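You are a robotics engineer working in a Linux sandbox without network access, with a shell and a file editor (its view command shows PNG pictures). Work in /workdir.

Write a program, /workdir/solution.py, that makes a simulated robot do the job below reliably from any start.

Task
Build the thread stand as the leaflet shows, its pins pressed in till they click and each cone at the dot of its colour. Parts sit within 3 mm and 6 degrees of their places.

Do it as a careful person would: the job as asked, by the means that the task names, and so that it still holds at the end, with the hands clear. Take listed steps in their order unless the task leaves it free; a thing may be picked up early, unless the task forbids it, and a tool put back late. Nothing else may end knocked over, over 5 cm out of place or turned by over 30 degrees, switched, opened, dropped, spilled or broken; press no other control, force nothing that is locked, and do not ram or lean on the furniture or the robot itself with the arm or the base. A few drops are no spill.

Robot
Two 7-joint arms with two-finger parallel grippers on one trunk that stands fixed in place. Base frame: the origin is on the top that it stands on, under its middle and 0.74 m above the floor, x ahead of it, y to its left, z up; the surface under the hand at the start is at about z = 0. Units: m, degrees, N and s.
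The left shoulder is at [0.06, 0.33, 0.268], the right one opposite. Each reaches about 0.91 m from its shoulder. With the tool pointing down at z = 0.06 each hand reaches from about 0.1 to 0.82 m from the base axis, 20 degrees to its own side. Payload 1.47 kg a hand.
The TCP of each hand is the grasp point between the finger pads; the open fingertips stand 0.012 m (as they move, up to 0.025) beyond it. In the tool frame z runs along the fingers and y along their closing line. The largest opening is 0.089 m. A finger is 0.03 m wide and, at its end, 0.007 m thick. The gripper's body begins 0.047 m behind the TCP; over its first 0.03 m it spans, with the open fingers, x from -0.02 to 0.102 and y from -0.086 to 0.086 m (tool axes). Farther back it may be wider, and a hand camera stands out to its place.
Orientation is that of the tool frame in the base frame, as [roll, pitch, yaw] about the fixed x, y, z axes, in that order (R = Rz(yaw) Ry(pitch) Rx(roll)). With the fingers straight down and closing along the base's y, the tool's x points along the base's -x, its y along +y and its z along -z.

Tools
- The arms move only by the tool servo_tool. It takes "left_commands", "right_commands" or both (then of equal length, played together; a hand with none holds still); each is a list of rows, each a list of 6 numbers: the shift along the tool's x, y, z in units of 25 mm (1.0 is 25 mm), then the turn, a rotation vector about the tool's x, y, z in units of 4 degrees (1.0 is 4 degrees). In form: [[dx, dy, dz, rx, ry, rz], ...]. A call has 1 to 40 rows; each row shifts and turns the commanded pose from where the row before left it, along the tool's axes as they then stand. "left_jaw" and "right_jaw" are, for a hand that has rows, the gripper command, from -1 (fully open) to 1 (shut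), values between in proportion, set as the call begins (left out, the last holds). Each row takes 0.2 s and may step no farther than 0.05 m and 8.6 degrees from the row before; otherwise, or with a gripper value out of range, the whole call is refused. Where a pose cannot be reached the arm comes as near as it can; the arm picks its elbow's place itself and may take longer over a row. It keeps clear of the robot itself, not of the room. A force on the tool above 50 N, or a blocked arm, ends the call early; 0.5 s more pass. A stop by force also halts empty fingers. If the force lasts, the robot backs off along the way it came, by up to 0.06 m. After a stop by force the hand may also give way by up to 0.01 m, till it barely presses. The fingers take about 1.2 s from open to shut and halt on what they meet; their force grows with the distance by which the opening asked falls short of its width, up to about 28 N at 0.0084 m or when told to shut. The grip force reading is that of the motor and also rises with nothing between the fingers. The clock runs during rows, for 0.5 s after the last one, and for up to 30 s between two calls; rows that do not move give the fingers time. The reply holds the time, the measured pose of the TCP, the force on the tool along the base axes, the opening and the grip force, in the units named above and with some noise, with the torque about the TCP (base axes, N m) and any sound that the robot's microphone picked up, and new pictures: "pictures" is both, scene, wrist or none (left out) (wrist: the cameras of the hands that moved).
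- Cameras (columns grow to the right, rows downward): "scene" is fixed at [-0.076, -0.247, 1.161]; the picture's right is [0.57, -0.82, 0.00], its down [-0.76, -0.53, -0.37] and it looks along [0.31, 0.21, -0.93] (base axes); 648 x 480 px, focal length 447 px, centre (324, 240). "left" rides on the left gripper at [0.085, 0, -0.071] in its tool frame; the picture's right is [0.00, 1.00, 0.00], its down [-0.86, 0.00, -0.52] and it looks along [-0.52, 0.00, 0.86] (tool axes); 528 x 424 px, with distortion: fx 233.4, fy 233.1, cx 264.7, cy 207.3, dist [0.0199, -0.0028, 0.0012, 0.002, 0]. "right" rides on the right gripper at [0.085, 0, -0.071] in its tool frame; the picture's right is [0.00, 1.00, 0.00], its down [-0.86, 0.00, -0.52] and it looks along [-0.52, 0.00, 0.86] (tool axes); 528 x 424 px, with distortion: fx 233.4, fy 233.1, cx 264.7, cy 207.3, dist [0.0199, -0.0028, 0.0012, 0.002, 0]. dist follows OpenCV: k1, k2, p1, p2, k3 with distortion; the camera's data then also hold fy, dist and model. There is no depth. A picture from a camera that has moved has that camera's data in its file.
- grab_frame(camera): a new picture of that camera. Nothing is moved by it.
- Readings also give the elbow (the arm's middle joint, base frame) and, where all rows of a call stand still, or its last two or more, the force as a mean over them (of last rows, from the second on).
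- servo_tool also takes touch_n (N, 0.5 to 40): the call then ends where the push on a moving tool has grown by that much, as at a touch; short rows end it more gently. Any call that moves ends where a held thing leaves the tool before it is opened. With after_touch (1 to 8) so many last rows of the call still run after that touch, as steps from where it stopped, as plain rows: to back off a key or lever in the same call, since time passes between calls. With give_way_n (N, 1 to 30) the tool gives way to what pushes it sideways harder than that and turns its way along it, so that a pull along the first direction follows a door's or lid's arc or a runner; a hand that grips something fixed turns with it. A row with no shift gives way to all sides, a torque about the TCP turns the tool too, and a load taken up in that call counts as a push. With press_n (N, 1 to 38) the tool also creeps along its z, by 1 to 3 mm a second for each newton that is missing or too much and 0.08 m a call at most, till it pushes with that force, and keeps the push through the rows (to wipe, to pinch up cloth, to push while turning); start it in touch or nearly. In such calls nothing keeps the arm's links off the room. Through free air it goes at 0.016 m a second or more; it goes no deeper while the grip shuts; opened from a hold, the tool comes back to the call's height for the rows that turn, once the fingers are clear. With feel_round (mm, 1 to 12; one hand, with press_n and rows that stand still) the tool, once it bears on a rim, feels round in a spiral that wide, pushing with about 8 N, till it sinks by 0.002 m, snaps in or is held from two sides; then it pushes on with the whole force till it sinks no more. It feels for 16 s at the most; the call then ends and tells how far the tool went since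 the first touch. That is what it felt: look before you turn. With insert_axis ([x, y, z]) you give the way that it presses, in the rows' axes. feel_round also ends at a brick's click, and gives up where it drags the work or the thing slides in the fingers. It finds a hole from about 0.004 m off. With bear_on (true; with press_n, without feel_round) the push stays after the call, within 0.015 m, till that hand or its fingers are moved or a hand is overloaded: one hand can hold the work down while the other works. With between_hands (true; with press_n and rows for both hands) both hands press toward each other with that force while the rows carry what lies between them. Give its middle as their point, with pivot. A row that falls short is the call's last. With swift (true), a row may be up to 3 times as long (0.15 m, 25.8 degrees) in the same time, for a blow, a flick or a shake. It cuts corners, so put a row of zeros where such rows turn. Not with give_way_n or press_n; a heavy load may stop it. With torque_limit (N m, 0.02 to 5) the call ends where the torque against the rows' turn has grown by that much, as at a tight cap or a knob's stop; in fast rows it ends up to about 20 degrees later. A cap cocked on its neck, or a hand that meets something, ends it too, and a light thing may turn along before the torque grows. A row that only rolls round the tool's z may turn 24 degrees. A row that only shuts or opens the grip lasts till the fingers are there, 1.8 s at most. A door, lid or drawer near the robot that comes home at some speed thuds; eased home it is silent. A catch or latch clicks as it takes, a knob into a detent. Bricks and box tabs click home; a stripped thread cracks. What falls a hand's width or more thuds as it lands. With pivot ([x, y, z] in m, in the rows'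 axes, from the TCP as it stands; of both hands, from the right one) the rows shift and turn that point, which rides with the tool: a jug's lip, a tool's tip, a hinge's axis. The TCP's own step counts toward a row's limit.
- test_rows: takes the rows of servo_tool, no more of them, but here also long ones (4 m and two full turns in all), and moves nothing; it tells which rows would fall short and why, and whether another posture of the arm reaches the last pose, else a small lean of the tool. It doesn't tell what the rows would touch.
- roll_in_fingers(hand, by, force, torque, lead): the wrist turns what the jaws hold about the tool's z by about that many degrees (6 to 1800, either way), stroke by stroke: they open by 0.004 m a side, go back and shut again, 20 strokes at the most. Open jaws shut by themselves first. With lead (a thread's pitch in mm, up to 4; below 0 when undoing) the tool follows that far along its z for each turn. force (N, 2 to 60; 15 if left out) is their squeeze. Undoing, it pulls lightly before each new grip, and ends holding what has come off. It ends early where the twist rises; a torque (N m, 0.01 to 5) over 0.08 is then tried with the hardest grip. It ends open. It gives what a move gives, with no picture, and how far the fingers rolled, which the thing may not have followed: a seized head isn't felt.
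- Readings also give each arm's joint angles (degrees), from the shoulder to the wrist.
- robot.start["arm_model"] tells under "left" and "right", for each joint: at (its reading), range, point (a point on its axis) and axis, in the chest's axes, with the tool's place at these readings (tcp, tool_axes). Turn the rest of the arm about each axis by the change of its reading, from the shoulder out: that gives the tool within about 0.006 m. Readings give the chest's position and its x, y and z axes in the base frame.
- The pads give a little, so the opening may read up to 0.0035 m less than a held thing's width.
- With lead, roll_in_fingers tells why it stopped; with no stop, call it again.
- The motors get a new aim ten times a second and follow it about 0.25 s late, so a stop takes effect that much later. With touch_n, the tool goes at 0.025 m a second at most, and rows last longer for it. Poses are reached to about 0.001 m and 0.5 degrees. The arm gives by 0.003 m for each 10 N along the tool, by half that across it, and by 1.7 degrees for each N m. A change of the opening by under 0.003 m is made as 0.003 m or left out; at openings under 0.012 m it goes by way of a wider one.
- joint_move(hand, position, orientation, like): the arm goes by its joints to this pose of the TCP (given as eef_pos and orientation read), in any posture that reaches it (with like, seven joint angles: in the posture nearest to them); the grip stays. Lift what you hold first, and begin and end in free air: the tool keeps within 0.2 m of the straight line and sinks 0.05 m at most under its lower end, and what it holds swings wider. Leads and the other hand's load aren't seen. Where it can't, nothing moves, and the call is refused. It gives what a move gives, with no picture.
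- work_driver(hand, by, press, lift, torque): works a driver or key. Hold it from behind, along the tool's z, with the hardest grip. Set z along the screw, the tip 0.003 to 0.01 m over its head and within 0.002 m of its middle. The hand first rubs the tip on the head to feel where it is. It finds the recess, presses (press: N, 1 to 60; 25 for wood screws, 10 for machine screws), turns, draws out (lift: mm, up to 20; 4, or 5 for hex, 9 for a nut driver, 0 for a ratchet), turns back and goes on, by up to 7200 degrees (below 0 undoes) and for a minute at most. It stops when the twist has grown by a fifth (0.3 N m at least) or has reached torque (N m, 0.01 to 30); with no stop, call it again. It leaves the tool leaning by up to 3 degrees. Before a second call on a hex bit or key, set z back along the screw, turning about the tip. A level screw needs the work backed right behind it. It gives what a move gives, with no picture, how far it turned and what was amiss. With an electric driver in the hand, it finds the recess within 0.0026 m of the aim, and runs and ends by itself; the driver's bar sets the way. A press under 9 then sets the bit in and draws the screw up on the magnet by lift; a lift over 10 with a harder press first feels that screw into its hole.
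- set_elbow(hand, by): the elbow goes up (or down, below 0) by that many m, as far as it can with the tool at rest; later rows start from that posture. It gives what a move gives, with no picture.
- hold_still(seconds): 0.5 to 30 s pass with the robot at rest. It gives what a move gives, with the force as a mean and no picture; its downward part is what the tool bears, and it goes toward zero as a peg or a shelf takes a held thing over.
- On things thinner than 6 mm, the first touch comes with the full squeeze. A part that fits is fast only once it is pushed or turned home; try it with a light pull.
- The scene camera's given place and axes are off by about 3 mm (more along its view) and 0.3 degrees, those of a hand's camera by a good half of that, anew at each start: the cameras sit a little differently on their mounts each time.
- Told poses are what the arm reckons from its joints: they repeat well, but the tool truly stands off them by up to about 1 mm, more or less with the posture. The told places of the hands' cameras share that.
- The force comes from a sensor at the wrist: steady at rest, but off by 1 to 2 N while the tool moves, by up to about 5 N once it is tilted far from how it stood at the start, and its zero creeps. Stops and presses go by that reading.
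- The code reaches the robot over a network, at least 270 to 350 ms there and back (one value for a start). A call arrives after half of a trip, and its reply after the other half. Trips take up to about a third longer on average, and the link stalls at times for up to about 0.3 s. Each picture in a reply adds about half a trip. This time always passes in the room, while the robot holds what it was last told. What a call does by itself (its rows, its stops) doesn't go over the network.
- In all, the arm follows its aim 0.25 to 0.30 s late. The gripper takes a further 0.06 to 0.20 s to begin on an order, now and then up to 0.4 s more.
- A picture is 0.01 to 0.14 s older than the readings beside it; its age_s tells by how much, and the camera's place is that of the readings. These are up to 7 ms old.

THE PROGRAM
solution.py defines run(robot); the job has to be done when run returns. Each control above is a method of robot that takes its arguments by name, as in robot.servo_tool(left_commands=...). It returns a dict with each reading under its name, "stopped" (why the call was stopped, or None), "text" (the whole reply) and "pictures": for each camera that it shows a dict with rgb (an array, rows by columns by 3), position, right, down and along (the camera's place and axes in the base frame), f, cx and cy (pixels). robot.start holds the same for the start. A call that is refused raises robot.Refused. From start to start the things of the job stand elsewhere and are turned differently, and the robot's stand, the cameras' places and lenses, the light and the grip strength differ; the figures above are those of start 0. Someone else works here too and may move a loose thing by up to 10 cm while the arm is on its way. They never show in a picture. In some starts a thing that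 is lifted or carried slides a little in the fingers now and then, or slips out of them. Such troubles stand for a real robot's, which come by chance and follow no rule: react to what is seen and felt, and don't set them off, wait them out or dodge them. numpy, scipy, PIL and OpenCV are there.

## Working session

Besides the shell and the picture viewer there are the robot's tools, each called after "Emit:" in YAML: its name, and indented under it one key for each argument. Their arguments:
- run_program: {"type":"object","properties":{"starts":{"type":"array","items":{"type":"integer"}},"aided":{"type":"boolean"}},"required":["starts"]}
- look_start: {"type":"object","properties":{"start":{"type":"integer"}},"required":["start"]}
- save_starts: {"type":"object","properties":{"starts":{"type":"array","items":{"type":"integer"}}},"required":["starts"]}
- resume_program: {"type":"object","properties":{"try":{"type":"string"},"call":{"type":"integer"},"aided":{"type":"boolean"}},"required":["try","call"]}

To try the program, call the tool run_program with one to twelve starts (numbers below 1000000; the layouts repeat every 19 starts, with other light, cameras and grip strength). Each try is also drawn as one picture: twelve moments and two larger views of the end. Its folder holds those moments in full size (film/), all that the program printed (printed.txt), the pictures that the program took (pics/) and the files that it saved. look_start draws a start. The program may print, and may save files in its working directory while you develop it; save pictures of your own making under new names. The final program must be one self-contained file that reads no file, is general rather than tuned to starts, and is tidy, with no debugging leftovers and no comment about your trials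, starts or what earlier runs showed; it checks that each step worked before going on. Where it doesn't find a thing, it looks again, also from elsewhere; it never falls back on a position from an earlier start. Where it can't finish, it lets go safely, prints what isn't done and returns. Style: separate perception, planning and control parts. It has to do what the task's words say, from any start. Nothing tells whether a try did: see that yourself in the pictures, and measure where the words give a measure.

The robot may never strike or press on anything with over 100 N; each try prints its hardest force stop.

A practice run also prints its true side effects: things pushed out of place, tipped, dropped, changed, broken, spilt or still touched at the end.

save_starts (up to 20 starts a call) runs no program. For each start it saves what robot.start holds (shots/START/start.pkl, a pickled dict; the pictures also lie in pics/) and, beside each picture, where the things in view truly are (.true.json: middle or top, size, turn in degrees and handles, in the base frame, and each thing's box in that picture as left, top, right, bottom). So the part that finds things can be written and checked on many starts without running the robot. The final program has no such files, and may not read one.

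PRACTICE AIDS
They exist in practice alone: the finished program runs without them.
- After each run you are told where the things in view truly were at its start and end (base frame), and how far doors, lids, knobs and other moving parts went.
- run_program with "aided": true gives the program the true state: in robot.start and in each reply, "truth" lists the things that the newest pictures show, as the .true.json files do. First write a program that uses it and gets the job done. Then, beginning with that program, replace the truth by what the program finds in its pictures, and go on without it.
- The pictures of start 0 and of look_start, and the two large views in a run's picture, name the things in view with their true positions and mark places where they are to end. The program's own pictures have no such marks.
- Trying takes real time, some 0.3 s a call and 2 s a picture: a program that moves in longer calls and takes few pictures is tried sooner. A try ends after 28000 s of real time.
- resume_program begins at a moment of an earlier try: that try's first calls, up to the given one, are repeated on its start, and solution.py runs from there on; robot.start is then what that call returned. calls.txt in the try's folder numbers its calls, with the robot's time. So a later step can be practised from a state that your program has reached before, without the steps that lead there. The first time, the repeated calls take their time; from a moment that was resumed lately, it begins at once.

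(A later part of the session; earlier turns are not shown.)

```bash
cd /workdir/dev; cat x4.py; cat fake.py; cat trace.py; cat mk.sh
```

```text
# ---- fault injection 4: natural-like slips at a high rate
_P={PIN:.4,PAD:.15,HOLDER:.2,CONE:.2,MAST:.7,GUIDE:.6}
_st={'mode':None,'n':0}
def _drop(arm,why):
    k={arm.hand+'_commands':[[0.]*6]*3}; w=arm.opening; r=arm.robot
    print('   . INJECT',_now(),why,arm.held.kind.name,arm.load.middle*1e3)
    r.servo_tool(**k,**{arm.hand+'_jaw':1-2*min(max(w+.007,arm.grip.hold.width+.004),.0889)/.0889})
    rep=r.servo_tool(**k,**{arm.hand+'_jaw':1-2*min(w+.012,.0889)/.0889}); arm.readings.update(rep); raise Slipped(arm)
_co=Builder.carry_out
def _carry(b,step): _st['n']=0; return _co(b,step)
Builder.carry_out=_carry
_take0=Handler.take
def _take(h,arm,stroke,thing):
    m=None
    if _rng.uniform()<_P[thing.kind]*(1 if _st['n']==0 else .25):
        m=_rng.choice(['lift','station','way','slide'],p=[.45,.25,.15,.15] if thing.kind in SLOTS and thing.rest==IN_SLOT else [.55,.28,.17,0])
    _st['n']+=1; _st['mode']=m; return _take0(h,arm,stroke,thing)
Handler.take=_take
_close0=Handler.close_on
def _close(h,arm,thing,grip):
    import sys
    m=_st['mode'] if sys._getframe(1).f_code.co_name=='take' else None
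    if m=='slide':
        d=_rng.uniform(.6,1)*(thing.kind.height-.004-grip.hold.point[2]); arm.move(arm.aim.raised(d)); thing.pose=thing.pose.raised(d); print('   . INJECT',_now(),'slide',round(d*1e3))
    _close0(h,arm,thing,grip)
    if m=='lift':
        h.scene.loose.remove(thing); arm.move(pick_stroke(thing,grip).poses[1].toward(pick_stroke(thing,grip).poses[2],_rng.uniform(.1,1)),step=.02)
        try: _drop(arm,'lift')
        except Slipped as e: raise _Late(e)
class _Late(Exception): pass
Handler.close_on=_close
def _take2(*a):
    try: return _take(*a)
    except _Late as e: raise e.args[0]
Handler.take=_take2
_sw=Arm.swing_to
def _swing(a,q):
    if a.held and _st['mode']=='way':
        _st['mode']=None; _sw(a,a.q+(q-a.q)*_rng.uniform(.1,1)); _drop(a,'way')
    return _sw(a,q)
Arm.swing_to=_swing
_al=Builder.align
def _align(b,arm,w,step,seat):
    if _st['mode']=='station':
        _st['mode']=None; arm.move(arm.aim.raised(-_rng.uniform(0,.026)),step=.01); _drop(arm,'station')
    return _al(b,arm,w,step,seat)
Builder.align=_align
_run0=_run
def _run(robot):
    global _rng
    _rng=np.random.default_rng(int(1e4*abs(robot.start['right_eef_pos'][1]+robot.start['left_eef_pos'][0]))+int(robot.start['pictures']['scene']['f']*100))
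    _run0(robot)
"""kinematic stand-in with oracle perception, to exercise planning offline"""
import sys,json,pickle,time,glob; sys.path.insert(0,'/workdir/dev')
import final
from final import *
np.set_printoptions(suppress=True,linewidth=170,precision=2)
class Fake:
    class Refused(Exception): pass
    def __init__(s,start):
        s.start=dict(start); s.q={h:joints_from(h,start[h+'_joint angles']) for h in HANDS}; s.w={h:0.0888 for h in HANDS}; s.f={h:0 for h in HANDS}
        s.aim={h:tool_pose(h,s.q[h]) for h in HANDS}; s.calls=0; s.moves=0; s.start.update(s.reply())
    def reply(s):
        r={'text':'','stopped':None,'pictures':{}}; s.calls+=1
        for h in HANDS:
            p=tool_pose(h,s.q[h]); r[h+'_eef_pos']=p.p; r[h+'_orientation']=Rotation.from_matrix(p.R).as_euler('xyz',degrees=True)
            r[h+'_joint angles']=joints_as_read(h,s.q[h]); r[h+'_opening']=s.w[h]; r[h+'_grip_force']=s.f[h]
        return r
    def joint_move(s,hand,position,like,orientation):
        s.q[hand]=joints_from(hand,like); s.aim[hand]=tool_pose(hand,s.q[hand]); s.moves+=1; return s.reply()
    def servo_tool(s,**k):
        for h in HANDS:
            for row in k.get(h+'_commands',()):
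                s.aim[h]=s.aim[h]@Pose(np.array(row[:3])*.025,rot_of(np.radians(np.array(row[3:])*4)))
                s.q[h]=np.clip(follow(h,s.q[h][None],s.aim[h])[0][0],JOINT_LOW,JOINT_HIGH)
            if h+'_jaw' in k: s.w[h]=(1-k[h+'_jaw'])/2*FULL_OPENING; s.f[h]=0
        return s.reply()
def _close(a,kind,w): a.robot.w[a.hand]=w; a.robot.f[a.hand]=20; a.readings.update(a.robot.reply()); return True
Arm.close=_close
def _press(b,arm,step,at): arm.move(at)
Builder.press_in=_press
class V:
    def __init__(s,p): s.pose=p
    def moved(s,m): return s
Crew.view=lambda c,a: V(a.pose)
final.refit=lambda v,t,*a,**k: replace(t,support=.9,seen=100)
final.refit_widely=lambda v,t,*a,**k: replace(t,support=.9,seen=100)
final.fit_outline=lambda v,o,p,*a,**k: Fit(p,100,.9)
Scene.check=lambda *a: []
Scene.spot=lambda *a: None
Scene.hints=lambda *a: []
Builder.gauge=lambda *a: None
KN={'felt pad':PAD,'cone holder':HOLDER,'overlocking cone':CONE,'thread guide':GUIDE}
HUE={'blue':220,'green':120,'red':0,'yellow':55}
def world(n):
    T={}
    for c in('scene','left','right'):
        for x in json.load(open(f'/workdir/shots/{n}/pics/000_{c}.true.json'))['things']: T[(x['name'],tuple(x['centre']))]=x
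    T=list(T.values()); b=Builder(Fake(pickle.load(open(f'/workdir/shots/{n}/start.pkl','rb')))); sc=b.scene
    g=lambda name:[x for x in T if x['name'].endswith(name)]
    x=g('stand base')[0]; sc.move_fixture(BASE,Pose(vec(*x['centre'][:2],0),rot_z(np.radians(x['yaw'])))@Pose((0,.006,0)))
    m=vec(*g('guide mast')[0]['centre'][:2],0)-vec(.125,.02,0)
    sc.move_fixture(CONE_BOARD,Pose(m)); sc.move_fixture(PIN_BOARD,Pose(m+vec(0,.67,0))); sc.furnish(); sc.dot_hues=list(HUE.values())
    for name,kind in KN.items():
        for x in g(name):
            rest='standing' if x['tilt']<30 else 'lying' if x['tilt']<130 else 'upside down'
            z=x['foot_top_z'][0] if rest!='lying' else sc.level_at(vec(*x['centre']))
            sc.loose.append(Thing(kind,Pose(vec(*x['centre'][:2],z),rot_z(np.radians(x['yaw'])))@kind.rests[rest],rest,.9,100,HUE.get(x['name'].split()[0])))
    if not sc.at_hand(CONE,220): sc.loose.append(Thing(CONE,Pose((.104,-.479,0)),'standing',.9,100,220))
    if not sc.at_hand(CONE,0): sc.loose.append(Thing(CONE,Pose((.16,-.25,0),rot_z(1.))@CONE.rests['lying'],'lying',.9,100,0))
    for x in (-.12,-.032):
        for y in (-.055,.055):
            p=sc.fixtures[PIN_BOARD].pose@vec(x,y,.009)
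            if len(sc.at_hand(PAD))<4 and all(norm(t.pose.p-p)>.05 for t in sc.loose): sc.loose.append(Thing(PAD,Pose(p),'standing',.9,100))
    return b
def build(b,steps=None,quiet=True):
    import io,contextlib
    out=io.StringIO(); t=time.process_time(); ok=True
    with contextlib.redirect_stdout(out):
        for st in steps or building_steps(b.scene.dot_hues):
            try: b.carry_out(st)
            except Stuck as e: print('GIVE UP',e); ok=False; break
    L=[l for l in out.getvalue().splitlines() if not l.endswith(': done')]
    return ok,L,time.process_time()-t
def spy(owner,name,show):
    f=getattr(owner,name)
    def g(*a,**k):
        r=f(*a,**k); m=show(r,*a)
        if m: print(name,m)
        return r
    setattr(owner,name,g)
spy(Crew,'post_watcher',lambda r,c,a,*x: not r and f'NONE {a.held.kind.name}')
spy(Handler,'hand_over',lambda r,*a: str(r))
_rel=Arm.release
def _release(a): a.last=a.load; _rel(a)
Arm.release=_release
def _laid(r,h,a):
    t=a.last; k=t.kind; up=t.pose.R[2]
    def m(n):
        w=k.rests[n].R[2]
        return up[2]*w[2]+(norm(up[:2])*norm(w[:2]) if k.is_round else np.abs(up[:2])@np.abs(w[:2]))
    t.rest=max(k.rests,key=m)
    if m(t.rest)<.97: t.pose=Pose(vec(*t.middle[:2],h.scene.level_at(t.middle)),rot_z(np.arctan2(-t.pose.axis[1],-t.pose.axis[0])))@k.rests[t.rest]
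    t=laid_flat(t,h.scene.level_at(t.middle)); h.scene.forget_unsure(k); h.scene.loose.append(t); h.survey.lost.pop(); return k.name+' '+t.rest
spy(Handler,'put_down',_laid)
if __name__=='__main__':
    for n in sys.argv[1:]:
        b=world(int(n)); ok,L,t=build(b); r=b.crew.arms[0].robot
        print(n,ok,f'cpu {t:.0f} calls {r.calls} jm {r.moves}',' | '.join(L)[:400],flush=True)
np.set_printoptions(suppress=True,linewidth=160,precision=1)
def _wrap(owner,name,show):
    f=getattr(owner,name) if not isinstance(owner,dict) else owner[name]
    def g(*a,**k):
        r=f(*a,**k)
        try:
            m=show(r,*a,**k)
            if m: print('   .',_now(),name,m)
        except Exception as e: print('   . show',name,repr(e))
        return r
    if isinstance(owner,dict): owner[name]=g
    else: setattr(owner,name,g)
_R=[None]
_init=_Rec.__init__
def _i(s,r): _init(s,r); _R[0]=s
_Rec.__init__=_i
def _now(): return f'#{len(_R[0].log)-1}'
def _true(name,p,r=0.04):
    T=[e[2] for e in _R[0].log if isinstance(e[2],dict)][-1].get('truth') or []; T=T.get('things',T) if isinstance(T,dict) else T
    T=[t for t in T if t['name'].endswith(name) and norm(p-t['centre'])<r]
    return min(T,key=lambda t:norm(p-t['centre'])) if T else None
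def _tt(t):
    T=_true(t.kind.name,t.middle); return f" TRUE{(T['centre']-t.middle)*1e3} t{T['tilt']}" if T else ''
def _t(t): return f'{t.kind.name}/{t.rest[:2]} {t.middle*1e3} s{t.support:.2f}/{t.seen}'
_wrap(globals(),'fit_mount',lambda r,v,*a: f'{len(v)} views {r[0].p*1e3} {rotvec_of(r[0].R)*1e3} s{r[1].support:.2f} base {r[1].pose.p*1e3}')
_wrap(Scene,'spot',lambda r,s,v,kind,*a: '; '.join(_t(t) for t in s.loose if t.kind is kind))
_wrap(Scene,'spot_fixture',lambda r,s,v,kind,*a: f'{kind.name} {r and s.fixtures[kind].pose.p*1e3}')
_wrap(Scene,'sight_base',lambda r,s,*a: f'{(s.base.inv()@r.pose.p)*1e3} s{r.support:.2f}/{r.seen}')
_wrap(Scene,'sight_top',lambda r,s,*a: f'{r*1e3}')
_wrap(Scene,'sight_built',lambda r,s,v,t: f'{t.kind.name} {len(v)}v d{(r.middle-t.middle)*1e3} tilt {angle_between(r.pose.axis,EZ):.1f} s{r.support:.2f}/{r.seen}'+_tt(t.placed(s.base)))
_wrap(Arm,'feel_to',lambda r,a,t,f,*x,**k: f'{f}N left {r*1e3:.1f} z {a.pose.p[2]:.4f} F{a.readings[a.hand+"_force"]} w{a.opening}'+' click'*a.heard_click)
_wrap(Arm,'feel_round',lambda r,a,*x: ' | '.join(l[:70] for l in a.readings['text'].splitlines() if 'since' in l or l.startswith(('stopped','heard'))))
_wrap(Handler,'close_on',lambda r,b,a,t,g: f'{a.hand} w{a.opening} g{a.readings[a.hand+"_grip_force"]} lean {g.lean:.0f} hold {np.array(g.hold.point)*1e3} play {g.play}')
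_wrap(Handler,'hand_over',lambda r,b,a: f'{a.hand} {r}')
_wrap(Handler,'put_down',lambda r,b,a: f'{b.survey.lost[-1][1]*1e3}')
_wrap(Crew,'post_watcher',lambda r,c,a,p,*x: f'{(r.pose@CAMERA_AT-p)*1e3 if r else None}')
_wrap(Crew,'begin',lambda r,c,a,s,*x: f'{a.hand} cost {s.cost:.1f} q{np.degrees(a.q).round()}')
def _held(r,v,t,fr,*a):
    d=fr.inv()@r.pose@t.pose.inv()@fr
    return f'{t.kind.name} d{d.p*1e3} r{np.degrees(rotvec_of(d.R))} foot{(r.pose.p-t.pose.p)*1e3} s{r.support:.2f}/{r.seen}'+_tt(r)
_wrap(globals(),'refit_held',_held)
_refit=refit
def refit(views,thing,*a,**k):
    import sys
    r=_refit(views,thing,*a,**k); n=sys._getframe(1).f_code.co_name
    if n in ('take',): print('   .',_now(),n,_t(r),'d',(r.middle-thing.middle)*1e3)
    return r
_sl=Scene.sight_loose
def _sl2(s,v,t,*a):
    import sys
    r=_sl(s,v,t,*a)
    if sys._getframe(1).f_code.co_name=='sight': print('   .',_now(),'sight',_t(r),'d',(r.middle-t.middle)*1e3,f'up{r.pose.axis[2]:.2f}'+_tt(r))
    return r
Scene.sight_loose=_sl2
_wrap(Scene,'confirm',lambda r,s,v,h: len(v)>1 and f'{len(v)}v hint {_t(h)} -> '+(_t(s.loose[-1] if s.loose[-1].rest in h.kind.rests else max([t for t in s.loose if t.kind is h.kind and t.rest in h.kind.rests],key=lambda t:t.support)) if r else 'no'))
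_wrap(Builder,'gauge',lambda r,b,a,s: f'hold {np.array(a.grip.hold.point)*1e3}')
_wrap(Handler,'shove',lambda r,b,t: _t(t))
_wrap(Scene,'adjust_board',lambda r,s,v,k: f'{k.name} {s.fixtures[k].pose.p*1e3}')
_wrap(Builder,'has_fallen_into_place',lambda r,*a: r and 'yes')
cd /workdir/dev
cat p0_head.py p1_geom.py p2_arm.py p3a_view.py p3b_parts.py p3c_find.py p3d_scene.py p4_plan.py p4b_grips.py p5_control.py p5b_crew.py p6_survey.py p7_job.py > final.py
if [ "$1" = final ]; then cp final.py ../solution.py; else cat final.py dbg.py $1 > ../solution.py; fi
python3 -m pyflakes final.py 2>/dev/null; python3 -c "import final"
```

```bash
cd /workdir/dev; cat p7_job.py
```

```text
# =====================================================================================
# The job: taking parts and changing the grip on them
# =====================================================================================

TOUCH = 5  # N


class Handler:
    """Gets a part into a hand, in a grip with which it can be built in."""

    def __init__(self, crew, survey):
        self.crew, self.survey, self.scene = crew, survey, crew.scene

    def fetch(self, step):
        """Returns the arm that holds a part for the step."""
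        for _ in range(8):
            arm = next((arm for arm in self.crew.arms if arm.held), None)
            if arm is None:
                self.pick_up(self.survey.find(step.kind, step.hue, self.scene.base @ step.pose().p))
            elif (arm.held.kind, arm.held.hue) != (step.kind, step.hue):
                self.put_down(arm)
            elif arm.grip.is_final:
                return arm
            elif not self.hand_over(arm):
                self.put_down(arm)
        raise Stuck(f"no grip on the {step.kind.name} serves")

    def plan_pick(self, thing):
        """(arm, stroke) of the best way to pick a part up, or None."""
        plans, levels = [], self.scene.levels_under(thing)
        for play, final in itertools.product(PLAYS, (True, False)):
            strokes = picking_strokes(thing, levels, play, final)
            for arm in self.crew.nearest_first(thing.middle):
                plans += [(arm, stroke) for stroke in [self.crew.plan(arm, strokes, [thing])] if stroke]
                if any(stroke.cost < 4 for _, stroke in plans):
                    break
            if any(stroke.cost < (8 if final else 16) for _, stroke in plans):
                break
        return min(plans, key=lambda plan: plan[1].cost, default=None)

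    def pick_up(self, things):
        """Takes the first of the parts that a hand can get at. Failing that, takes what is in the way, or shoves."""
        for thing in itertools.chain(things, self.blockers(things[0])):
            plan = self.plan_pick(thing)
            if plan:
                return self.take(*plan, thing)
        return self.shove(things[0])

    def blockers(self, thing):
        """The loose parts without which a hand could get at a part."""
        neighbours = [other for other in self.scene.loose if other is not thing and other.rest != IN_SLOT
                      and norm(other.middle - thing.middle) < 0.1 + other.kind.half_length + thing.kind.half_length]
        neighbours.sort(key=lambda other: norm(other.middle - thing.middle))
        for count in range(1, len(neighbours) + 1):
            with self.scene.without(neighbours[:count]):
                is_free = self.plan_pick(thing)
            if is_free:
                yield from reversed(neighbours[:count])
                return

    def shove(self, thing):
        """Pushes a lying part, or drags a pad, away from what it lies against."""
        crew, scene = self.crew, self.scene
        is_long = thing.rest == "lying" or not thing.kind.is_round and thing.rest in thing.kind.rests
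        with scene.without([thing]):
            strokes = [stroke for level in scene.levels_under(thing) if is_long
                       for stroke in shoving_strokes(thing, level, scene.room_at)]
            strokes += dragging_strokes(thing, scene.ways_out(thing)) if thing.kind is PAD else []
            plans = [(arm, crew.plan(arm, strokes, least=0.0005)) for arm in crew.arms]
        arm, stroke = min(plans, key=lambda plan: plan[1].cost if plan[1] else np.inf)
        if stroke is None:
            self.survey.note_missed(thing)
            raise Stuck(f"neither hand can get at the {thing.kind.name}")
        crew.begin(arm, stroke)
        planned = frame_of(thing)
        self.sight([crew.look(arm, opening=0.0)], thing)
        _, start, *path, _ = [frame_of(thing) @ planned.inv() @ pose for pose in stroke.poses]
        if arm.feel_to(start, TOUCH) < 0.003:
            self.survey.note_gone(thing)
            for pose in path:
                if arm.feel_to(pose, TOUCH) > 0.003:
                    break
        crew.rise()

    def sight(self, views, thing):
        """Fits a loose part to close views; raises if it, or anything else in view, is not where it was.

        An upright rod still fits half way when its board has been moved along the line of sight."""
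        for gone in self.scene.check(views[-1], thing):
            self.survey.note_gone(gone)
        seen = self.scene.sight_loose(views, thing, 0.004, self.scene.screens(thing))
        if seen.support >= (SURE if thing.rest == IN_SLOT and not self.survey.has_missed(thing) else DOUBTFUL):
            thing.pose = seen.pose
        elif seen.seen >= 0.2 * len(thing.kind.outline):
            self.survey.note_missed(thing)
        if self.survey.lost:
            raise Stuck(f"a {self.survey.lost[0][0].name} is not where it was")

    def take(self, arm, stroke, thing):
        """Runs a picking stroke: closes in on the part by sight, grips it, and lifts it."""
        crew, grip = self.crew, stroke.grip
        thing.pose = stroke.work @ grip.pose.inv()
        crew.begin(arm, stroke, [thing])
        views = [crew.look(arm, opening=grip.opening)]
        self.sight(views, thing)
        at = thing.pose @ grip.pose
        views.append(crew.look(arm, at.shifted(-0.055 * at.axis), step=0.02))
        self.sight(views, thing)
        stroke = pick_stroke(thing, grip)
        if not crew.can_run(arm, stroke, [thing]):
            raise Stuck(f"the {thing.kind.name} lies otherwise than it seemed from afar")
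        _, at, lifted = stroke.poses
        try:
            if arm.feel_to(at, TOUCH, wait=1, pictures="wrist") > 0.003:
                raise Stuck(f"the fingers met something on their way to the {thing.kind.name}")
            seen = refit([crew.view(arm)], thing, 0.002, screens=self.scene.screens(thing))
            if seen.support < 0.25 and seen.seen >= 12 or norm(seen.middle - thing.middle) > 0.005:
                raise Stuck(f"the {thing.kind.name} is not between the fingers")
            self.close_on(arm, thing, grip)
        except Stuck:
            if thing.rest not in (IN_BASE, DROPPED):
                self.survey.note_missed(thing)
            arm.servo(arm.aim, opening=grip.opening, wait=1)
            arm.feel_to(arm.aim.shifted(-0.06 * arm.aim.axis), 20)
            raise
        self.scene.loose.remove(thing)
        arm.move(lifted, step=0.02)

    def close_on(self, arm, thing, grip):
        if not arm.close(thing.kind, grip.hold.width):
            raise Stuck(f"the fingers did not close on the {thing.kind.name}")
        off = (thing.pose @ grip.pose).inv() @ arm.pose.p
        arm.held, arm.grip = thing, replace(grip, pose=grip.pose @ Pose(off * vec(1, 0, 1)))

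    def hand_over(self, giver):
        """Passes the held part to the other hand; False if there is no way to do so."""
        crew, taker = self.crew, self.crew.other(giver)
        plans = []
        for give, take in itertools.islice(meeting_strokes(giver.hand, giver.held.kind, giver.grip), 54):
            give = crew.plan(giver, [replace(give, tool=giver.hull())], least=0.02)
            if give:
                load = replace(giver.held, pose=give.work @ giver.grip.pose.inv())
                beside = arm_spheres(giver.hand, give.postures[1], hand_spheres(giver.opening))
                take = crew.plan(taker, [take], [load], beside)
                plans += [(give, take)] if take else []
            if len(plans) > 5:
                break
        if not plans:
            return False
        give, take = min(plans, key=lambda plan: plan[0].cost + plan[1].cost)
        crew.begin(giver, give)
        crew.begin(taker, take)
        self.take_from(giver, taker, take.grip)
        giver.release()
        giver.move(giver.aim.shifted(-0.08 * giver.aim.axis), step=0.015)
        return True

    def take_from(self, giver, taker, grip):
        crew = self.crew
        views = [crew.look(giver), crew.look(taker, opening=grip.opening)]
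        thing = refit_held(views, giver.load, giver.grip_frame)
        thing = thing if thing.support >= DOUBTFUL else giver.load
        at = thing.pose @ grip.pose
        try:
            taker.move(at.shifted(-0.09 * at.axis))
            if taker.feel_to(at, TOUCH) > 0.003:
                raise Stuck(f"the fingers met something on their way to the {thing.kind.name}")
            self.close_on(taker, thing, grip)
        except Stuck:
            taker.servo(taker.aim, opening=grip.opening, wait=1)
            taker.move(at.shifted(-0.11 * at.axis), step=0.015)
            raise

    def lay_aside(self, arm):
        if arm.held:
            self.put_down(arm)

    def put_down(self, arm):
        """Lays the held part in an open place."""
        crew, kind = self.crew, arm.held.kind
        spots = self.scene.open_spots(kind, SHOULDER[arm.hand] * vec(0, 0.7, 0) + 0.34 * EX)
        stroke = crew.plan(arm, resting_strokes(spots, kind, arm.grip), least=0.001)
        if stroke is None:
            raise Stuck(f"there is no place to put the {kind.name} down")
        crew.begin(arm, stroke)
        arm.move(stroke.work.raised(0.025), step=0.015)
        arm.feel_to(stroke.work.raised(-0.005), 3, 0.003)
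        self.survey.note_dropped(arm.load)
        arm.release()
        for pose in retreat_from(arm.aim):
            arm.move(pose, step=0.015)


# =====================================================================================
# The job: building
# =====================================================================================

ATTEMPTS = 10
ATTEMPTS_IN_ONE_GRIP = 4
HOVERS = (0.04, 0.027, 0.014)  # heights over its place at which a held part is sighted
PIN_PUSHES = (14, 26, 38)  # N, one after the other until the pin clicks
PECKS = [vec(0, 0, 0)] + [rot_z(k * 2.4) @ EX * 0.0011 * np.sqrt(k + 1) for k in range(1, 9)]


class Builder:
    """Carries out the steps one by one, and tries a step anew where it fails."""

    def __init__(self, robot):
        self.scene = Scene()
        self.crew = Crew(robot, self.scene)
        self.survey = Survey(self.crew)
        self.handler = Handler(self.crew, self.survey)

    def carry_out(self, step):
        self.crew.tried, taken = [], []
        for arm in self.crew.arms:
            arm.heard_click = False
        for attempt in range(ATTEMPTS):
            try:
                if not self.scene.is_built(step.kind, step.x) and not self.has_fallen_into_place(step):
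                    arm = self.handler.fetch(step)
                    taken.append(arm.held)
                    if taken.count(arm.held) == ATTEMPTS_IN_ONE_GRIP + 1:
                        self.handler.put_down(arm)
                        arm = self.handler.fetch(step)
                    self.build_in(arm, step, attempt > 0)
                print(f"{step}: done")
                return
            except NotFound:
                raise
            except Stuck as trouble:
                print(f"{step}: {trouble}")
                self.recover(trouble)
        raise Stuck(f"{ATTEMPTS} attempts at the {step} have failed")

    def recover(self, trouble):
        for _ in range(3):
            try:
                if isinstance(trouble, Slipped):
                    self.survey.note_dropped(trouble.arm.load)
                    trouble.arm.release()
                return self.crew.rise()
            except Stuck as further:
                trouble = further

    def has_fallen_into_place(self, step):
        """Whether a part that was lost over its place is in it; a pin has to have clicked."""
        scene, thing = self.scene, Thing(step.kind, step.pose(), hue=step.hue)
        middle = thing.placed(scene.base).middle
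        elsewhere = [(kind, point) for kind, point in self.survey.lost
                     if kind is not step.kind or norm((point - middle)[:2]) > 0.05]
        if len(elsewhere) == len(self.survey.lost):
            return False
        scene.built.append(thing)
        try:
            if step.kind is PIN:
                arrived = any(arm.heard_click for arm in self.crew.arms)
            else:
                views = self.survey.views_across(middle)
                arrived = bool(views) and scene.sight_built(views, thing).support >= (SURE if step.is_tight else 0.42)
        finally:
            scene.built.remove(thing)
        if arrived:
            scene.built.append(thing)
            scene.forget_unsure(step.kind)
            self.survey.lost = elsewhere
        return arrived

    def sight_base(self, views, screens):
        """The base's pose as close views show it; raises if it has to be found anew."""
        seen = self.scene.sight_base(views, screens)
        if seen.seen < 30:
            return self.scene.base
        if seen.support < DOUBTFUL:
            self.survey.lost.append((BASE, self.scene.base.p))
            raise Stuck("the base is not where it was")
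        self.scene.move_fixture(BASE, seen.pose)
        return seen.pose

    def gauge(self, arm, step):
        """Feels how far a held rod has slid in the fingers, by setting it lightly on the plate beside its place."""
        stroke = self.crew.plan(arm, [stroke for y in (-0.026, 0.026) for stroke in
                                      building_strokes(self.scene.base @ Pose((0, y, 0)), step, arm.grip)])
        if stroke:
            self.crew.begin(arm, stroke)
            arm.feel_to(stroke.work.raised(-0.012), TOUCH, 0.003)
            arm.correct_grip(arm.load.pose.raised(PLATE_TOP - arm.load.pose.p[2]))
            self.crew.rise()

    def build_in(self, arm, step, is_wary):
        crew, scene = self.crew, self.scene
        self.survey.look_for_lost()
        if is_wary and step.kind in SLOTS:
            self.gauge(arm, step)
        near = scene.at_station(step.x)
        stroke = crew.plan(arm, building_strokes(scene.base, step, arm.grip), near)
        if stroke is None:
            self.handler.put_down(arm)
            raise Stuck(f"the {arm.hand} hand cannot get to the place")
        seat = scene.base.inv() @ stroke.work @ arm.grip.pose.inv()
        crew.begin(arm, stroke, near)
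        base = self.sight_base([crew.look(arm)], arm.load.solids)
        arm.move((base @ seat @ arm.grip.pose).raised(step.depth + HOVERS[0]), step=0.015, touch_n=TOUCH)
        watcher = None
        if is_wary or step.is_tight:
            watcher = crew.post_watcher(arm, base @ vec(step.x, 0, step.mouth), stroke, scene.covers(*near))
        at, offset = self.align(arm, watcher, step, seat)
        if step.kind is PIN:
            self.press_in(arm, step, at)
        else:
            self.slip_on(arm, step, at, offset)
        if step.kind is MAST:
            self.check_foot(arm, watcher)
        thing = replace(arm.held, pose=seat.raised(-step.drop), rest="standing")
        scene.built.append(thing)
        self.verify(step, thing, self.let_go(arm))

    def let_go(self, arm):
        """Opens the hand and takes it away; returns views of the part that it leaves."""
        middle = arm.load.middle
        arm.release()
        try:
            return [self.crew.look(arm, pose, step=0.015) for pose in retreat_from(arm.aim)]
        except Stuck:
            self.crew.rise()
            return self.survey.views_across(middle) or [self.crew.look(arm)]

    def watch(self, arm, watcher, target=None):
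        """Views of the held part over the base, by the own camera and by the watcher's; brings the base up to date."""
        views = [self.crew.look(arm, target, step=0.01, touch_n=TOUCH)]
        base = self.sight_base(views, arm.load.solids)
        if watcher:
            view = self.crew.look(watcher)
            views += [view] if self.scene.anchor(view, base, arm.load.solids) else []
        return views

    def align(self, arm, watcher, step, seat):
        """Sights the held part against changing backgrounds as it comes down, and brings it over its place.

        Returns the tool's pose with the part at its seat, and how far the mast's top stands aside of that."""
        scene, sightings = self.scene, []
        for hover in HOVERS:
            views = self.watch(arm, watcher, (scene.base @ seat @ arm.grip.pose).raised(step.depth + hover))
            sightings += [(view, arm.pose) for view in views]
        seen = refit_held([view.moved(arm.pose @ then.inv()) for view, then in sightings], arm.load, arm.grip_frame)
        if seen.support >= 0.45:
            arm.correct_grip(seen.pose)
        if not arm.grip.is_final:
            raise Stuck("it has slid too far in the fingers")
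        offset = vec(0, 0, 0)
        if step.kind is GUIDE:
            offset = scene.sight_top([view for view, _ in sightings], scene.at_station(0)[0], scene.base)
        at = scene.base @ seat @ arm.grip.pose
        arm.move(at.raised(step.depth + HOVERS[-1]).shifted(offset), step=0.01)
        return at, offset

    def check_foot(self, arm, watcher):
        """Raises if the held mast has gone down beside its socket, where it gets just as deep as in it."""
        views = self.watch(arm, watcher)
        seen = refit_held(views, arm.load, arm.grip_frame, self.scene.screens())
        if len(views) > 1 and seen.support >= SURE and norm((seen.pose.p - self.scene.base.p)[:2]) > 0.008:
            arm.correct_grip(seen.pose)
            raise Stuck("it has gone down beside its socket")

    def slip_on(self, arm, step, at, offset):
        """Lowers the held part into its place, trying places close by where it does not drop in.

        A loose part that is well down its pin may stop short by as much as it has slid in the fingers."""
        for peck in PECKS:
            mouth = at.raised(step.depth).shifted(offset + peck)
            arm.move(mouth.raised(0.007))
            if arm.feel_to(mouth.raised(-0.008), TOUCH, 0.002) < 0.002:
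                break
            arm.move(arm.aim.raised(0.006))
        else:
            raise Stuck("it does not go in")
        below = at.shifted(peck / 2).raised(-0.002)
        if arm.feel_to(below, TOUCH) > 0.005 and arm.feel_to(below, 12) > (0.009 if step.is_tight else 0.025):
            raise Stuck("it does not go all the way down")

    def press_in(self, arm, step, at):
        """Feels the pin into its hole and pushes until it clicks, if need be with the palm."""
        arm.heard_click = False
        arm.move(at.raised(step.depth + 0.004))
        left = arm.feel_to(at.raised(-0.002), TOUCH, 0.003) - 0.002
        if not arm.heard_click and not 0 < left < step.depth + 0.003:
            raise Stuck("the pin has missed its hole")
        if left > step.depth - 0.0055 and not arm.feel_round(4, 10):
            raise Stuck("the pin does not go in")
        lowest = at.raised(0.061 - at.p[2] if arm.grip.lean < 10 else -0.012)
        for force in PIN_PUSHES:
            if not arm.heard_click and norm((arm.pose.p - at.p)[:2]) < 0.006:
                arm.feel_to(arm.aim.raised(lowest.p[2] - arm.aim.p[2]), force, 0.003)
        if not arm.heard_click and not arm.holds_fast():
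            raise Stuck("the pin does not click")

    def verify(self, step, thing, views):
        """Raises unless the views show a part that has just been let go in its place; a pin has clicked."""
        seen = self.scene.sight_built(views, thing)
        if step.kind is not PIN and seen.seen >= 30 and seen.support < (SURE if step.is_tight else 0.22):
            self.scene.built.remove(thing)
            self.survey.note_dropped(thing.placed(self.scene.base))
            raise Stuck("it has not stayed in its place")

    def stand_back(self):
        """Lays down whatever is still held and takes both hands away from the work."""
        for arm in self.crew.arms:
            for action in (self.handler.lay_aside, self.crew.withdraw):
                try:
                    action(arm)
                except Stuck as trouble:
                    print(f"standing back: {trouble}")
                    self.recover(trouble)


def run(robot):
    builder = Builder(robot)
    steps = None
    try:
        builder.survey.take_stock()
        steps = building_steps(builder.scene.dot_hues)
        while steps:
            builder.carry_out(steps[0])
            steps.pop(0)
        print("The thread stand is built.")
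    except Stuck as trouble:
        print(f"Giving up: {trouble}. Not done: {', '.join(map(str, steps)) if steps else 'all steps'}.")
    builder.stand_back()
```

```bash
cd /workdir/dev; cat p4b_grips.py; grep -n "def ways_out" -A28 p3d_scene.py; awk 'length>120{print FILENAME": "FNR}' p*.py
```

```text
# =====================================================================================
# Planning: the building steps, grips and strokes
# =====================================================================================

CEILING = 0.145  # nothing but the mast and the guide on it reaches this height
STEEPEST = 62  # degrees between the tool and straight down
PLAYS = (0.018, 0.008)  # of open fingers: as a rule, and where there is little room
MEETING_POINTS = (vec(0.36, 0, 0.27), vec(0.3, 0.05, 0.36), vec(0.4, -0.05, 0.42))


@dataclass
class Step:
    """One part's place on the base: its foot's height when seated, and when it first meets what it goes on.

    A part with a `drop` is let go that far above its seat."""
    kind: Kind
    x: float
    seat: float
    mouth: float
    hue: float = None
    drop: float = 0.0

    @property
    def depth(self):
        return self.mouth - self.seat - self.drop

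    @property
    def is_tight(self):
        return self.kind in (PIN, MAST, GUIDE)

    def pose(self, turn=0.0):
        return Pose((self.x, 0, self.seat), rot_z(turn))

    def __str__(self):
        return self.kind.name + (f" {STATIONS.index(self.x) + 1}" if self.x in STATIONS else "")


def building_steps(dot_hues):
    """The leaflet's order. A pad is let go where the palm stops it, and slides down the rest of its pin."""
    return ([Step(PIN, x, 0.017, BOSS_TOP) for x in STATIONS]
            + [Step(PAD, x, 0.017, 0.114, drop=0.03) for x in STATIONS]
            + [Step(HOLDER, x, 0.029, 0.114) for x in STATIONS]
            + [Step(CONE, x, 0.025, 0.114, hue) for x, hue in zip(STATIONS, dot_hues)]
            + [Step(MAST, 0, 0.017, SOCKET_TOP), Step(GUIDE, 0, 0.201, 0.217)])


@dataclass(eq=False)
class Hold:
    """A place where the finger pads may take a part, in the part's frame; a final one serves to build it in."""
    point: tuple
    width: float
    across: np.ndarray = None
    cost: float = 0.0
    is_final: bool = True


HOLDS = {
    PIN: [Hold((0, 0, 0.052), 0.009), Hold((0, 0, 0.075), 0.009, cost=1)]
         + [Hold((0, 0, z), 0.009, is_final=False) for z in (0.016, 0.032)],
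    PAD: [Hold((0, 0, 0.004), 0.054)],
    HOLDER: [Hold((0, 0, 0.029), 0.033), Hold((0, 0, 0.02), 0.034, cost=1)],
    CONE: [Hold((0, 0, 0.082), 0.042), Hold((0, 0, 0.066), 0.046, cost=1), Hold((0, 0, 0.035), 0.052, is_final=False)],
    MAST: [Hold((0, 0, 0.158), 0.008, EX), Hold((0, 0, 0.158), 0.016, EY, 1)]
          + [Hold((0, 0, z), width, across, cost, False)
             for z, cost in ((0.1, 0), (0.05, 1)) for width, across in ((0.008, EX), (0.016, EY))],
    GUIDE: [Hold((0, 0, 0.024), 0.025, EY)]
           + [Hold((side * x, 0, 0.022), width, across, cost, False) for side in (-1, 1)
              for x, cost in ((0.045, 0), (0.09, 2)) for width, across in ((0.025, EY), (0.008, EZ))]}


@dataclass
class Grip:
    """The tool's pose in a part's frame; `play` is how much wider than the part the fingers come to it."""
    hold: Hold
    pose: Pose
    play: float

    @property
    def opening(self):
        return self.hold.width + self.play

    @property
    def lean(self):
        """Degrees between the tool and straight down while the part is built in."""
        return angle_between(self.pose.axis, -EZ)

    @property
    def is_final(self):
        return self.hold.is_final and self.lean < 55

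    @property
    def spheres(self):
        return moved_spheres(self.pose, hand_spheres(self.opening))


def grips_on(thing, level=-1.0, play=PLAYS[0]):
    """The grips that come at a thing from above and keep the fingertips off the level that it rests on."""
    up = thing.pose.R[2]
    for hold in HOLDS[thing.kind]:
        if hold.across is not None:
            closings = [hold.across, -hold.across]
        elif abs(up[2]) > 0.7:
            closings = list(rot_z(np.radians(np.arange(0, 360, 20))) @ thing.pose.R[0] * vec(1, 1, 0))
        else:
            closings = [np.cross(up, EZ), np.cross(EZ, up)]
        for closing in map(unit, closings):
            straight = -EZ if abs(closing[2]) < 0.5 else EY
            for angle in np.radians(np.arange(-180, 180, 15)):
                approach = rot_of(angle * closing) @ straight
                if angle_between(approach, -up) <= STEEPEST and abs(closing @ up) < 0.4:
                    pose = _tool_on(hold, np.column_stack([np.cross(closing, approach), closing, approach]),
                                    up, (thing.pose @ vec(*hold.point))[2] - level)
                    if pose:
                        yield Grip(hold, pose, play)


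def _tool_on(hold, axes, up, height):
    """Puts the hold in the middle of the pads, or as much nearer to their lowest corner as the level asks."""
    tip, (slant, roll, down) = fingertip(hold.width), up @ axes
    height -= max(abs(roll) - 0.03, 0) * (hold.width / 2 + 0.016)
    for aside in (0.0, 0.008):
        beyond = max(0.012, tip + (0.0015 + (0.015 - aside) * abs(slant) - height) / -down)
        if beyond < tip - 0.0015:
            return Pose(hold.point - axes @ vec(-np.sign(slant) * aside, 0, beyond), axes)
    return None


@functools.lru_cache(maxsize=None)
def final_grips(kind, hold):
    """The grips that serve to build a part in and lie well away from a hold."""
    return [grip for grip in grips_on(Thing(kind, Pose()))
            if grip.is_final and norm(vec(*grip.hold.point) - hold.point) > 0.03]


def takeovers(kind, grip):
    """The final grips, best first, with which the other hand can take a part that is held so."""
    held = grip.spheres
    finals = [other for other in final_grips(kind, grip.hold) if -0.77 < other.pose.axis @ grip.pose.axis < 0.94]
    for other in sorted(finals, key=takeover_cost(grip)):
        if gap_between(other.spheres, held) > 0.009:
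            yield other


def takeover_cost(grip):
    return lambda other: (other.hold.cost + other.lean / 12
                          + max(angle_between(other.pose.axis, grip.pose.axis) - 100, 0) / 8)


def rests_within_reach(kind, grip):
    """(rank, pose) of each way to put a part down from a grip with the tool not too flat.

    The last resort for a rod is to lean it far over on its foot."""
    closing = grip.pose.R[:, 1]
    rolls = np.arctan2(closing[0], closing[1]) * kind.is_round + vec(0, np.pi)
    ways = [(rank, rest @ Pose(R=rot_z(roll))) for rank, rest in enumerate(kind.rests.values()) for roll in rolls]
    for turn in (rot_of(angle * closing) for angle in (-1.0, 1.0) if kind in SLOTS):
        ways.append((2, Pose(vec(*turn[:2, 2] * -0.55 * kind.height, 0.006), turn)))
    for rank, pose in ways:
        tool = pose @ grip.pose
        if angle_between(tool.axis, -EZ) <= STEEPEST and abs(tool.R[2, 1]) < 0.3:
            yield rank, pose


def grip_cost(thing, grip):
    """What a grip costs, with the hand-over or the putting down that it calls for."""
    cost = grip.hold.cost + angle_between(thing.pose.R @ grip.pose.axis, -EZ) / 20
    if grip.is_final:
        return cost + grip.lean / 15
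    other = next(takeovers(thing.kind, grip), None)
    if other:
        return cost + 4 + takeover_cost(grip)(other)
    return cost + 10 + 5 * min((rank for rank, _ in rests_within_reach(thing.kind, grip)), default=3)


def pick_stroke(thing, grip, cost=0.0):
    """From high up along the tool's axis to the grip, then straight up."""
    at = thing.pose @ grip.pose
    way = max((CEILING + 0.025 - at.p[2]) / -at.axis[2], 0.085)
    lowest = (thing.pose @ thing.kind.hull[:, :3])[:, 2].min() - 0.01
    return Stroke([at.shifted(-way * at.axis), at, at.raised(max(CEILING - lowest, 0.03))],
                  hand_spheres(grip.opening), cost, grip)


def picking_strokes(thing, levels, play, final):
    """The strokes that pick a part up in a grip that is final, or in one that is not."""
    ways = [thing, thing.end_for_end()] if thing.kind is MAST and thing.rest in MAST.rests else [thing]
    return [pick_stroke(way, grip, grip_cost(way, grip) + 2 * PLAYS.index(play)) for way in ways for level in levels
            for grip in grips_on(way, level, play) if grip.is_final == final]


def shoving_strokes(thing, level, room_at):
    """Strokes in which the shut fingers push a lying part by one end: lengthwise, then aslant towards more room."""
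    half, frame, strokes = thing.kind.half_length, frame_of(thing), []
    for turn, length, veer in itertools.product((0, np.pi), (0.005, 0.06, 0.12), (-0.026, 0.026)):
        end = Pose((*frame.p[:2], level), frame.R @ rot_z(turn)) @ Pose((-half, 0, 0))
        path = [vec(-0.012, 0, 0), vec(length, 0, 0), vec(length + 0.037, veer, 0)]
        room = room_at(end @ np.linspace(path[-1], path[-1] + vec(2 * half, -veer, 0), 7) + 0.004 * EZ, level)
        cost = 8 * length + 150 * max(0.028 - room[:2].min(), 0) + 5 * (room.min() < 0.001)
        for heading, depth, edge in ((90, 0.007, 0.0125), (270, 0.007, 0.0125), (0, 0.015, 0.005), (180, 0.015, 0.005)):
            for aside in (0, np.sign(veer) * edge):
                tools = [end @ Pose(point + vec(-depth, aside, fingertip(0) + 0.002), tool_down(heading))
                         for point in path]
                strokes.append(Stroke([tools[0].raised(CEILING), *tools, tools[-1].raised(CEILING)], hand_spheres(0),
                                      cost + (aside != 0)))
    return strokes


def dragging_strokes(pad, ways):
    """Strokes in which a corner of the shut fingers hooks a pad by its hole and draws it one of the ways."""
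    strokes = []
    for (rank, way), heading, lean in itertools.product(enumerate(ways), range(0, 360, 30), (-30, 30, 45)):
        turn, corner = tool_down(heading, lean), vec(-0.015 * np.sign(lean), 0, fingertip(0))
        hook = Pose(pad.middle - 0.003 * EZ - turn @ corner, turn)
        strokes.append(Stroke([hook.raised(CEILING), hook, hook.shifted(way), hook.shifted(way + CEILING * EZ)],
                              hand_spheres(0), rank + (lean != 45)))
    return strokes


def retreat_from(at):
    """Back along the tool's axis, then up."""
    clear = at.shifted(-0.06 * at.axis)
    return [clear, clear.raised(max(CEILING + 0.03 - clear.p[2], 0.02))]


def put_stroke(goal, grip, rise, cost=0.0):
    """From above down to where the held part stands at `goal`, and away."""
    at = goal @ grip.pose
    return Stroke([at.raised(rise), at, *retreat_from(at)], hand_spheres(grip.opening), cost, grip)


def building_strokes(base, step, grip):
    rise = max(CEILING, step.mouth + 0.04) - step.seat - step.drop
    turns = np.radians(np.arange(0, 360, 20 if step.kind.is_round else 180))
    return [put_stroke((base @ step.pose(turn)).raised(step.drop), grip, rise) for turn in turns]


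def resting_strokes(spots, kind, grip):
    """Strokes that put a held part down on one of the spots, at best the way up in which it is built in."""
    return [put_stroke(Pose(spot + 0.003 * EZ, rot_z(turn)) @ pose, grip, CEILING - spot[2], 5 * rank + 0.5 * order)
            for rank, pose in rests_within_reach(kind, grip) for order, spot in enumerate(spots)
            for turn in np.radians(np.arange(0, 360, 30))]


def meeting_strokes(giver, kind, grip):
    """Pairs of strokes, best first, in which the hands stand in a V and pass a part from one to the other."""
    across = -np.sign(SHOULDER[giver][1]) * EY
    for other in itertools.islice(takeovers(kind, grip), 12):
        down, over = unit(grip.pose.axis + other.pose.axis), unit(grip.pose.axis - other.pose.axis)
        in_part = Pose(grip.hold.point, np.column_stack([np.cross(over, down), over, down]))
        for point, turn in itertools.product(MEETING_POINTS, np.radians([0, -35, 35])):
            part = Pose(point, rot_z(turn) @ np.column_stack([np.cross(across, -EZ), across, -EZ])) @ in_part.inv()
            give, take = part @ grip.pose, part @ other.pose
            yield (Stroke([give, give, give.shifted(-0.08 * give.axis)], None, 0.0, grip),
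                   Stroke([take.shifted(-0.11 * take.axis), take], hand_spheres(other.opening), 0.0, other))


def viewing_strokes(target, distance, headings, lean, tool, cost=0.0):
    """Tool poses from which the hand's camera looks at a point."""
    turns = [tool_down(heading, lean) for heading in headings]
    return [Stroke([Pose(target - turn @ (distance * CAMERA_LOOKS + CAMERA_AT), turn)], tool, cost) for turn in turns]


def watching_strokes(target, eye, is_hidden, tool):
    """Tool poses whose camera sees a point from the side, across the line of sight from another `eye`."""
    turns = [(tool_down(heading, lean), lean) for heading in range(0, 360, 30) for lean in (-25, 5, 28, 55)]
    strokes = []
    for side, slope, distance in itertools.product(range(0, 360, 30), (30, 42, 55), (0.26, 0.34)):
        camera = target + distance * rot_z(np.radians(side)) @ rot_y(np.radians(-slope)) @ EX
        parallax = norm(np.cross(unit(camera - target), unit(eye - target)))
        if parallax > 0.5 and not is_hidden(camera):
            for turn, lean in turns:
                sight = turn.T @ unit(target - camera)
                off_centre = angle_between(sight, CAMERA_LOOKS)
                if off_centre < 33 and sight[0] > -0.55:
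                    cost = 4 * (1 - parallax) + 8 * (distance - 0.26) + off_centre / 60 + abs(lean) / 80
                    strokes.append(Stroke([Pose(camera - turn @ CAMERA_AT, turn)], tool, cost))
    return strokes


def parking_strokes(hand, tool, busy):
    """Places above the things and around the own shoulder, at best far from a `busy` point."""
    spots = [SHOULDER[hand] + vec(0.36 * np.cos(a), 0.36 * np.sin(a), 0.12) for a in np.radians(range(-80, 81, 20))]
    return [Stroke([Pose(spot, tool_down(heading))], tool, 10 * max(0.5 - norm((spot - busy)[:2]), 0))
            for spot in spots for heading in range(0, 360, 60)]
92:    def ways_out(self, pad, count=4):
93-        """The shifts, best first, that slide a pad along its level to a place with more room."""
94-        level, rated = self.level_at(pad.middle), []
95-        for side, length in itertools.product(np.radians(range(0, 360, 20)), (0.02, 0.04, 0.07)):
96-            way = length * rot_z(side) @ EX
97-            room = self.room_at(np.linspace(pad.middle, pad.middle + way, 5), level)
98-            levels = {self.level_at(pad.middle + way + shift[:3]) for shift in shifts(0.009)}
99-            if levels == {level} and room.min() > min(room[0], pad.kind.half_length) - 0.002:
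100-                rated.append((0.1 * length - min(room[-1], 0.08), way))
101-        return [way for _, way in sorted(rated, key=lambda pair: pair[0])[:count]]
102-
103-    @contextlib.contextmanager
104-    def without(self, things):
105-        """The scene as it would be with some loose parts taken away."""
106-        loose, self.loose = self.loose, [thing for thing in self.loose if thing not in things]
107-        try:
108-            yield
109-        finally:
110-            self.loose = loose
111-
112-    def missing(self, kind):
113-        """How many parts of a kind are neither built in nor known to lie somewhere."""
114-        return NEEDED[kind] - sum(t.kind is kind for t in self.built) - len(self.at_hand(kind))
115-
116-    def at_hand(self, kind, hue=None):
117-        return [t for t in self.loose if t.kind is kind and t.support >= DOUBTFUL and hue in (None, t.hue)]
118-
119-    # ---- base and boards
120-
```

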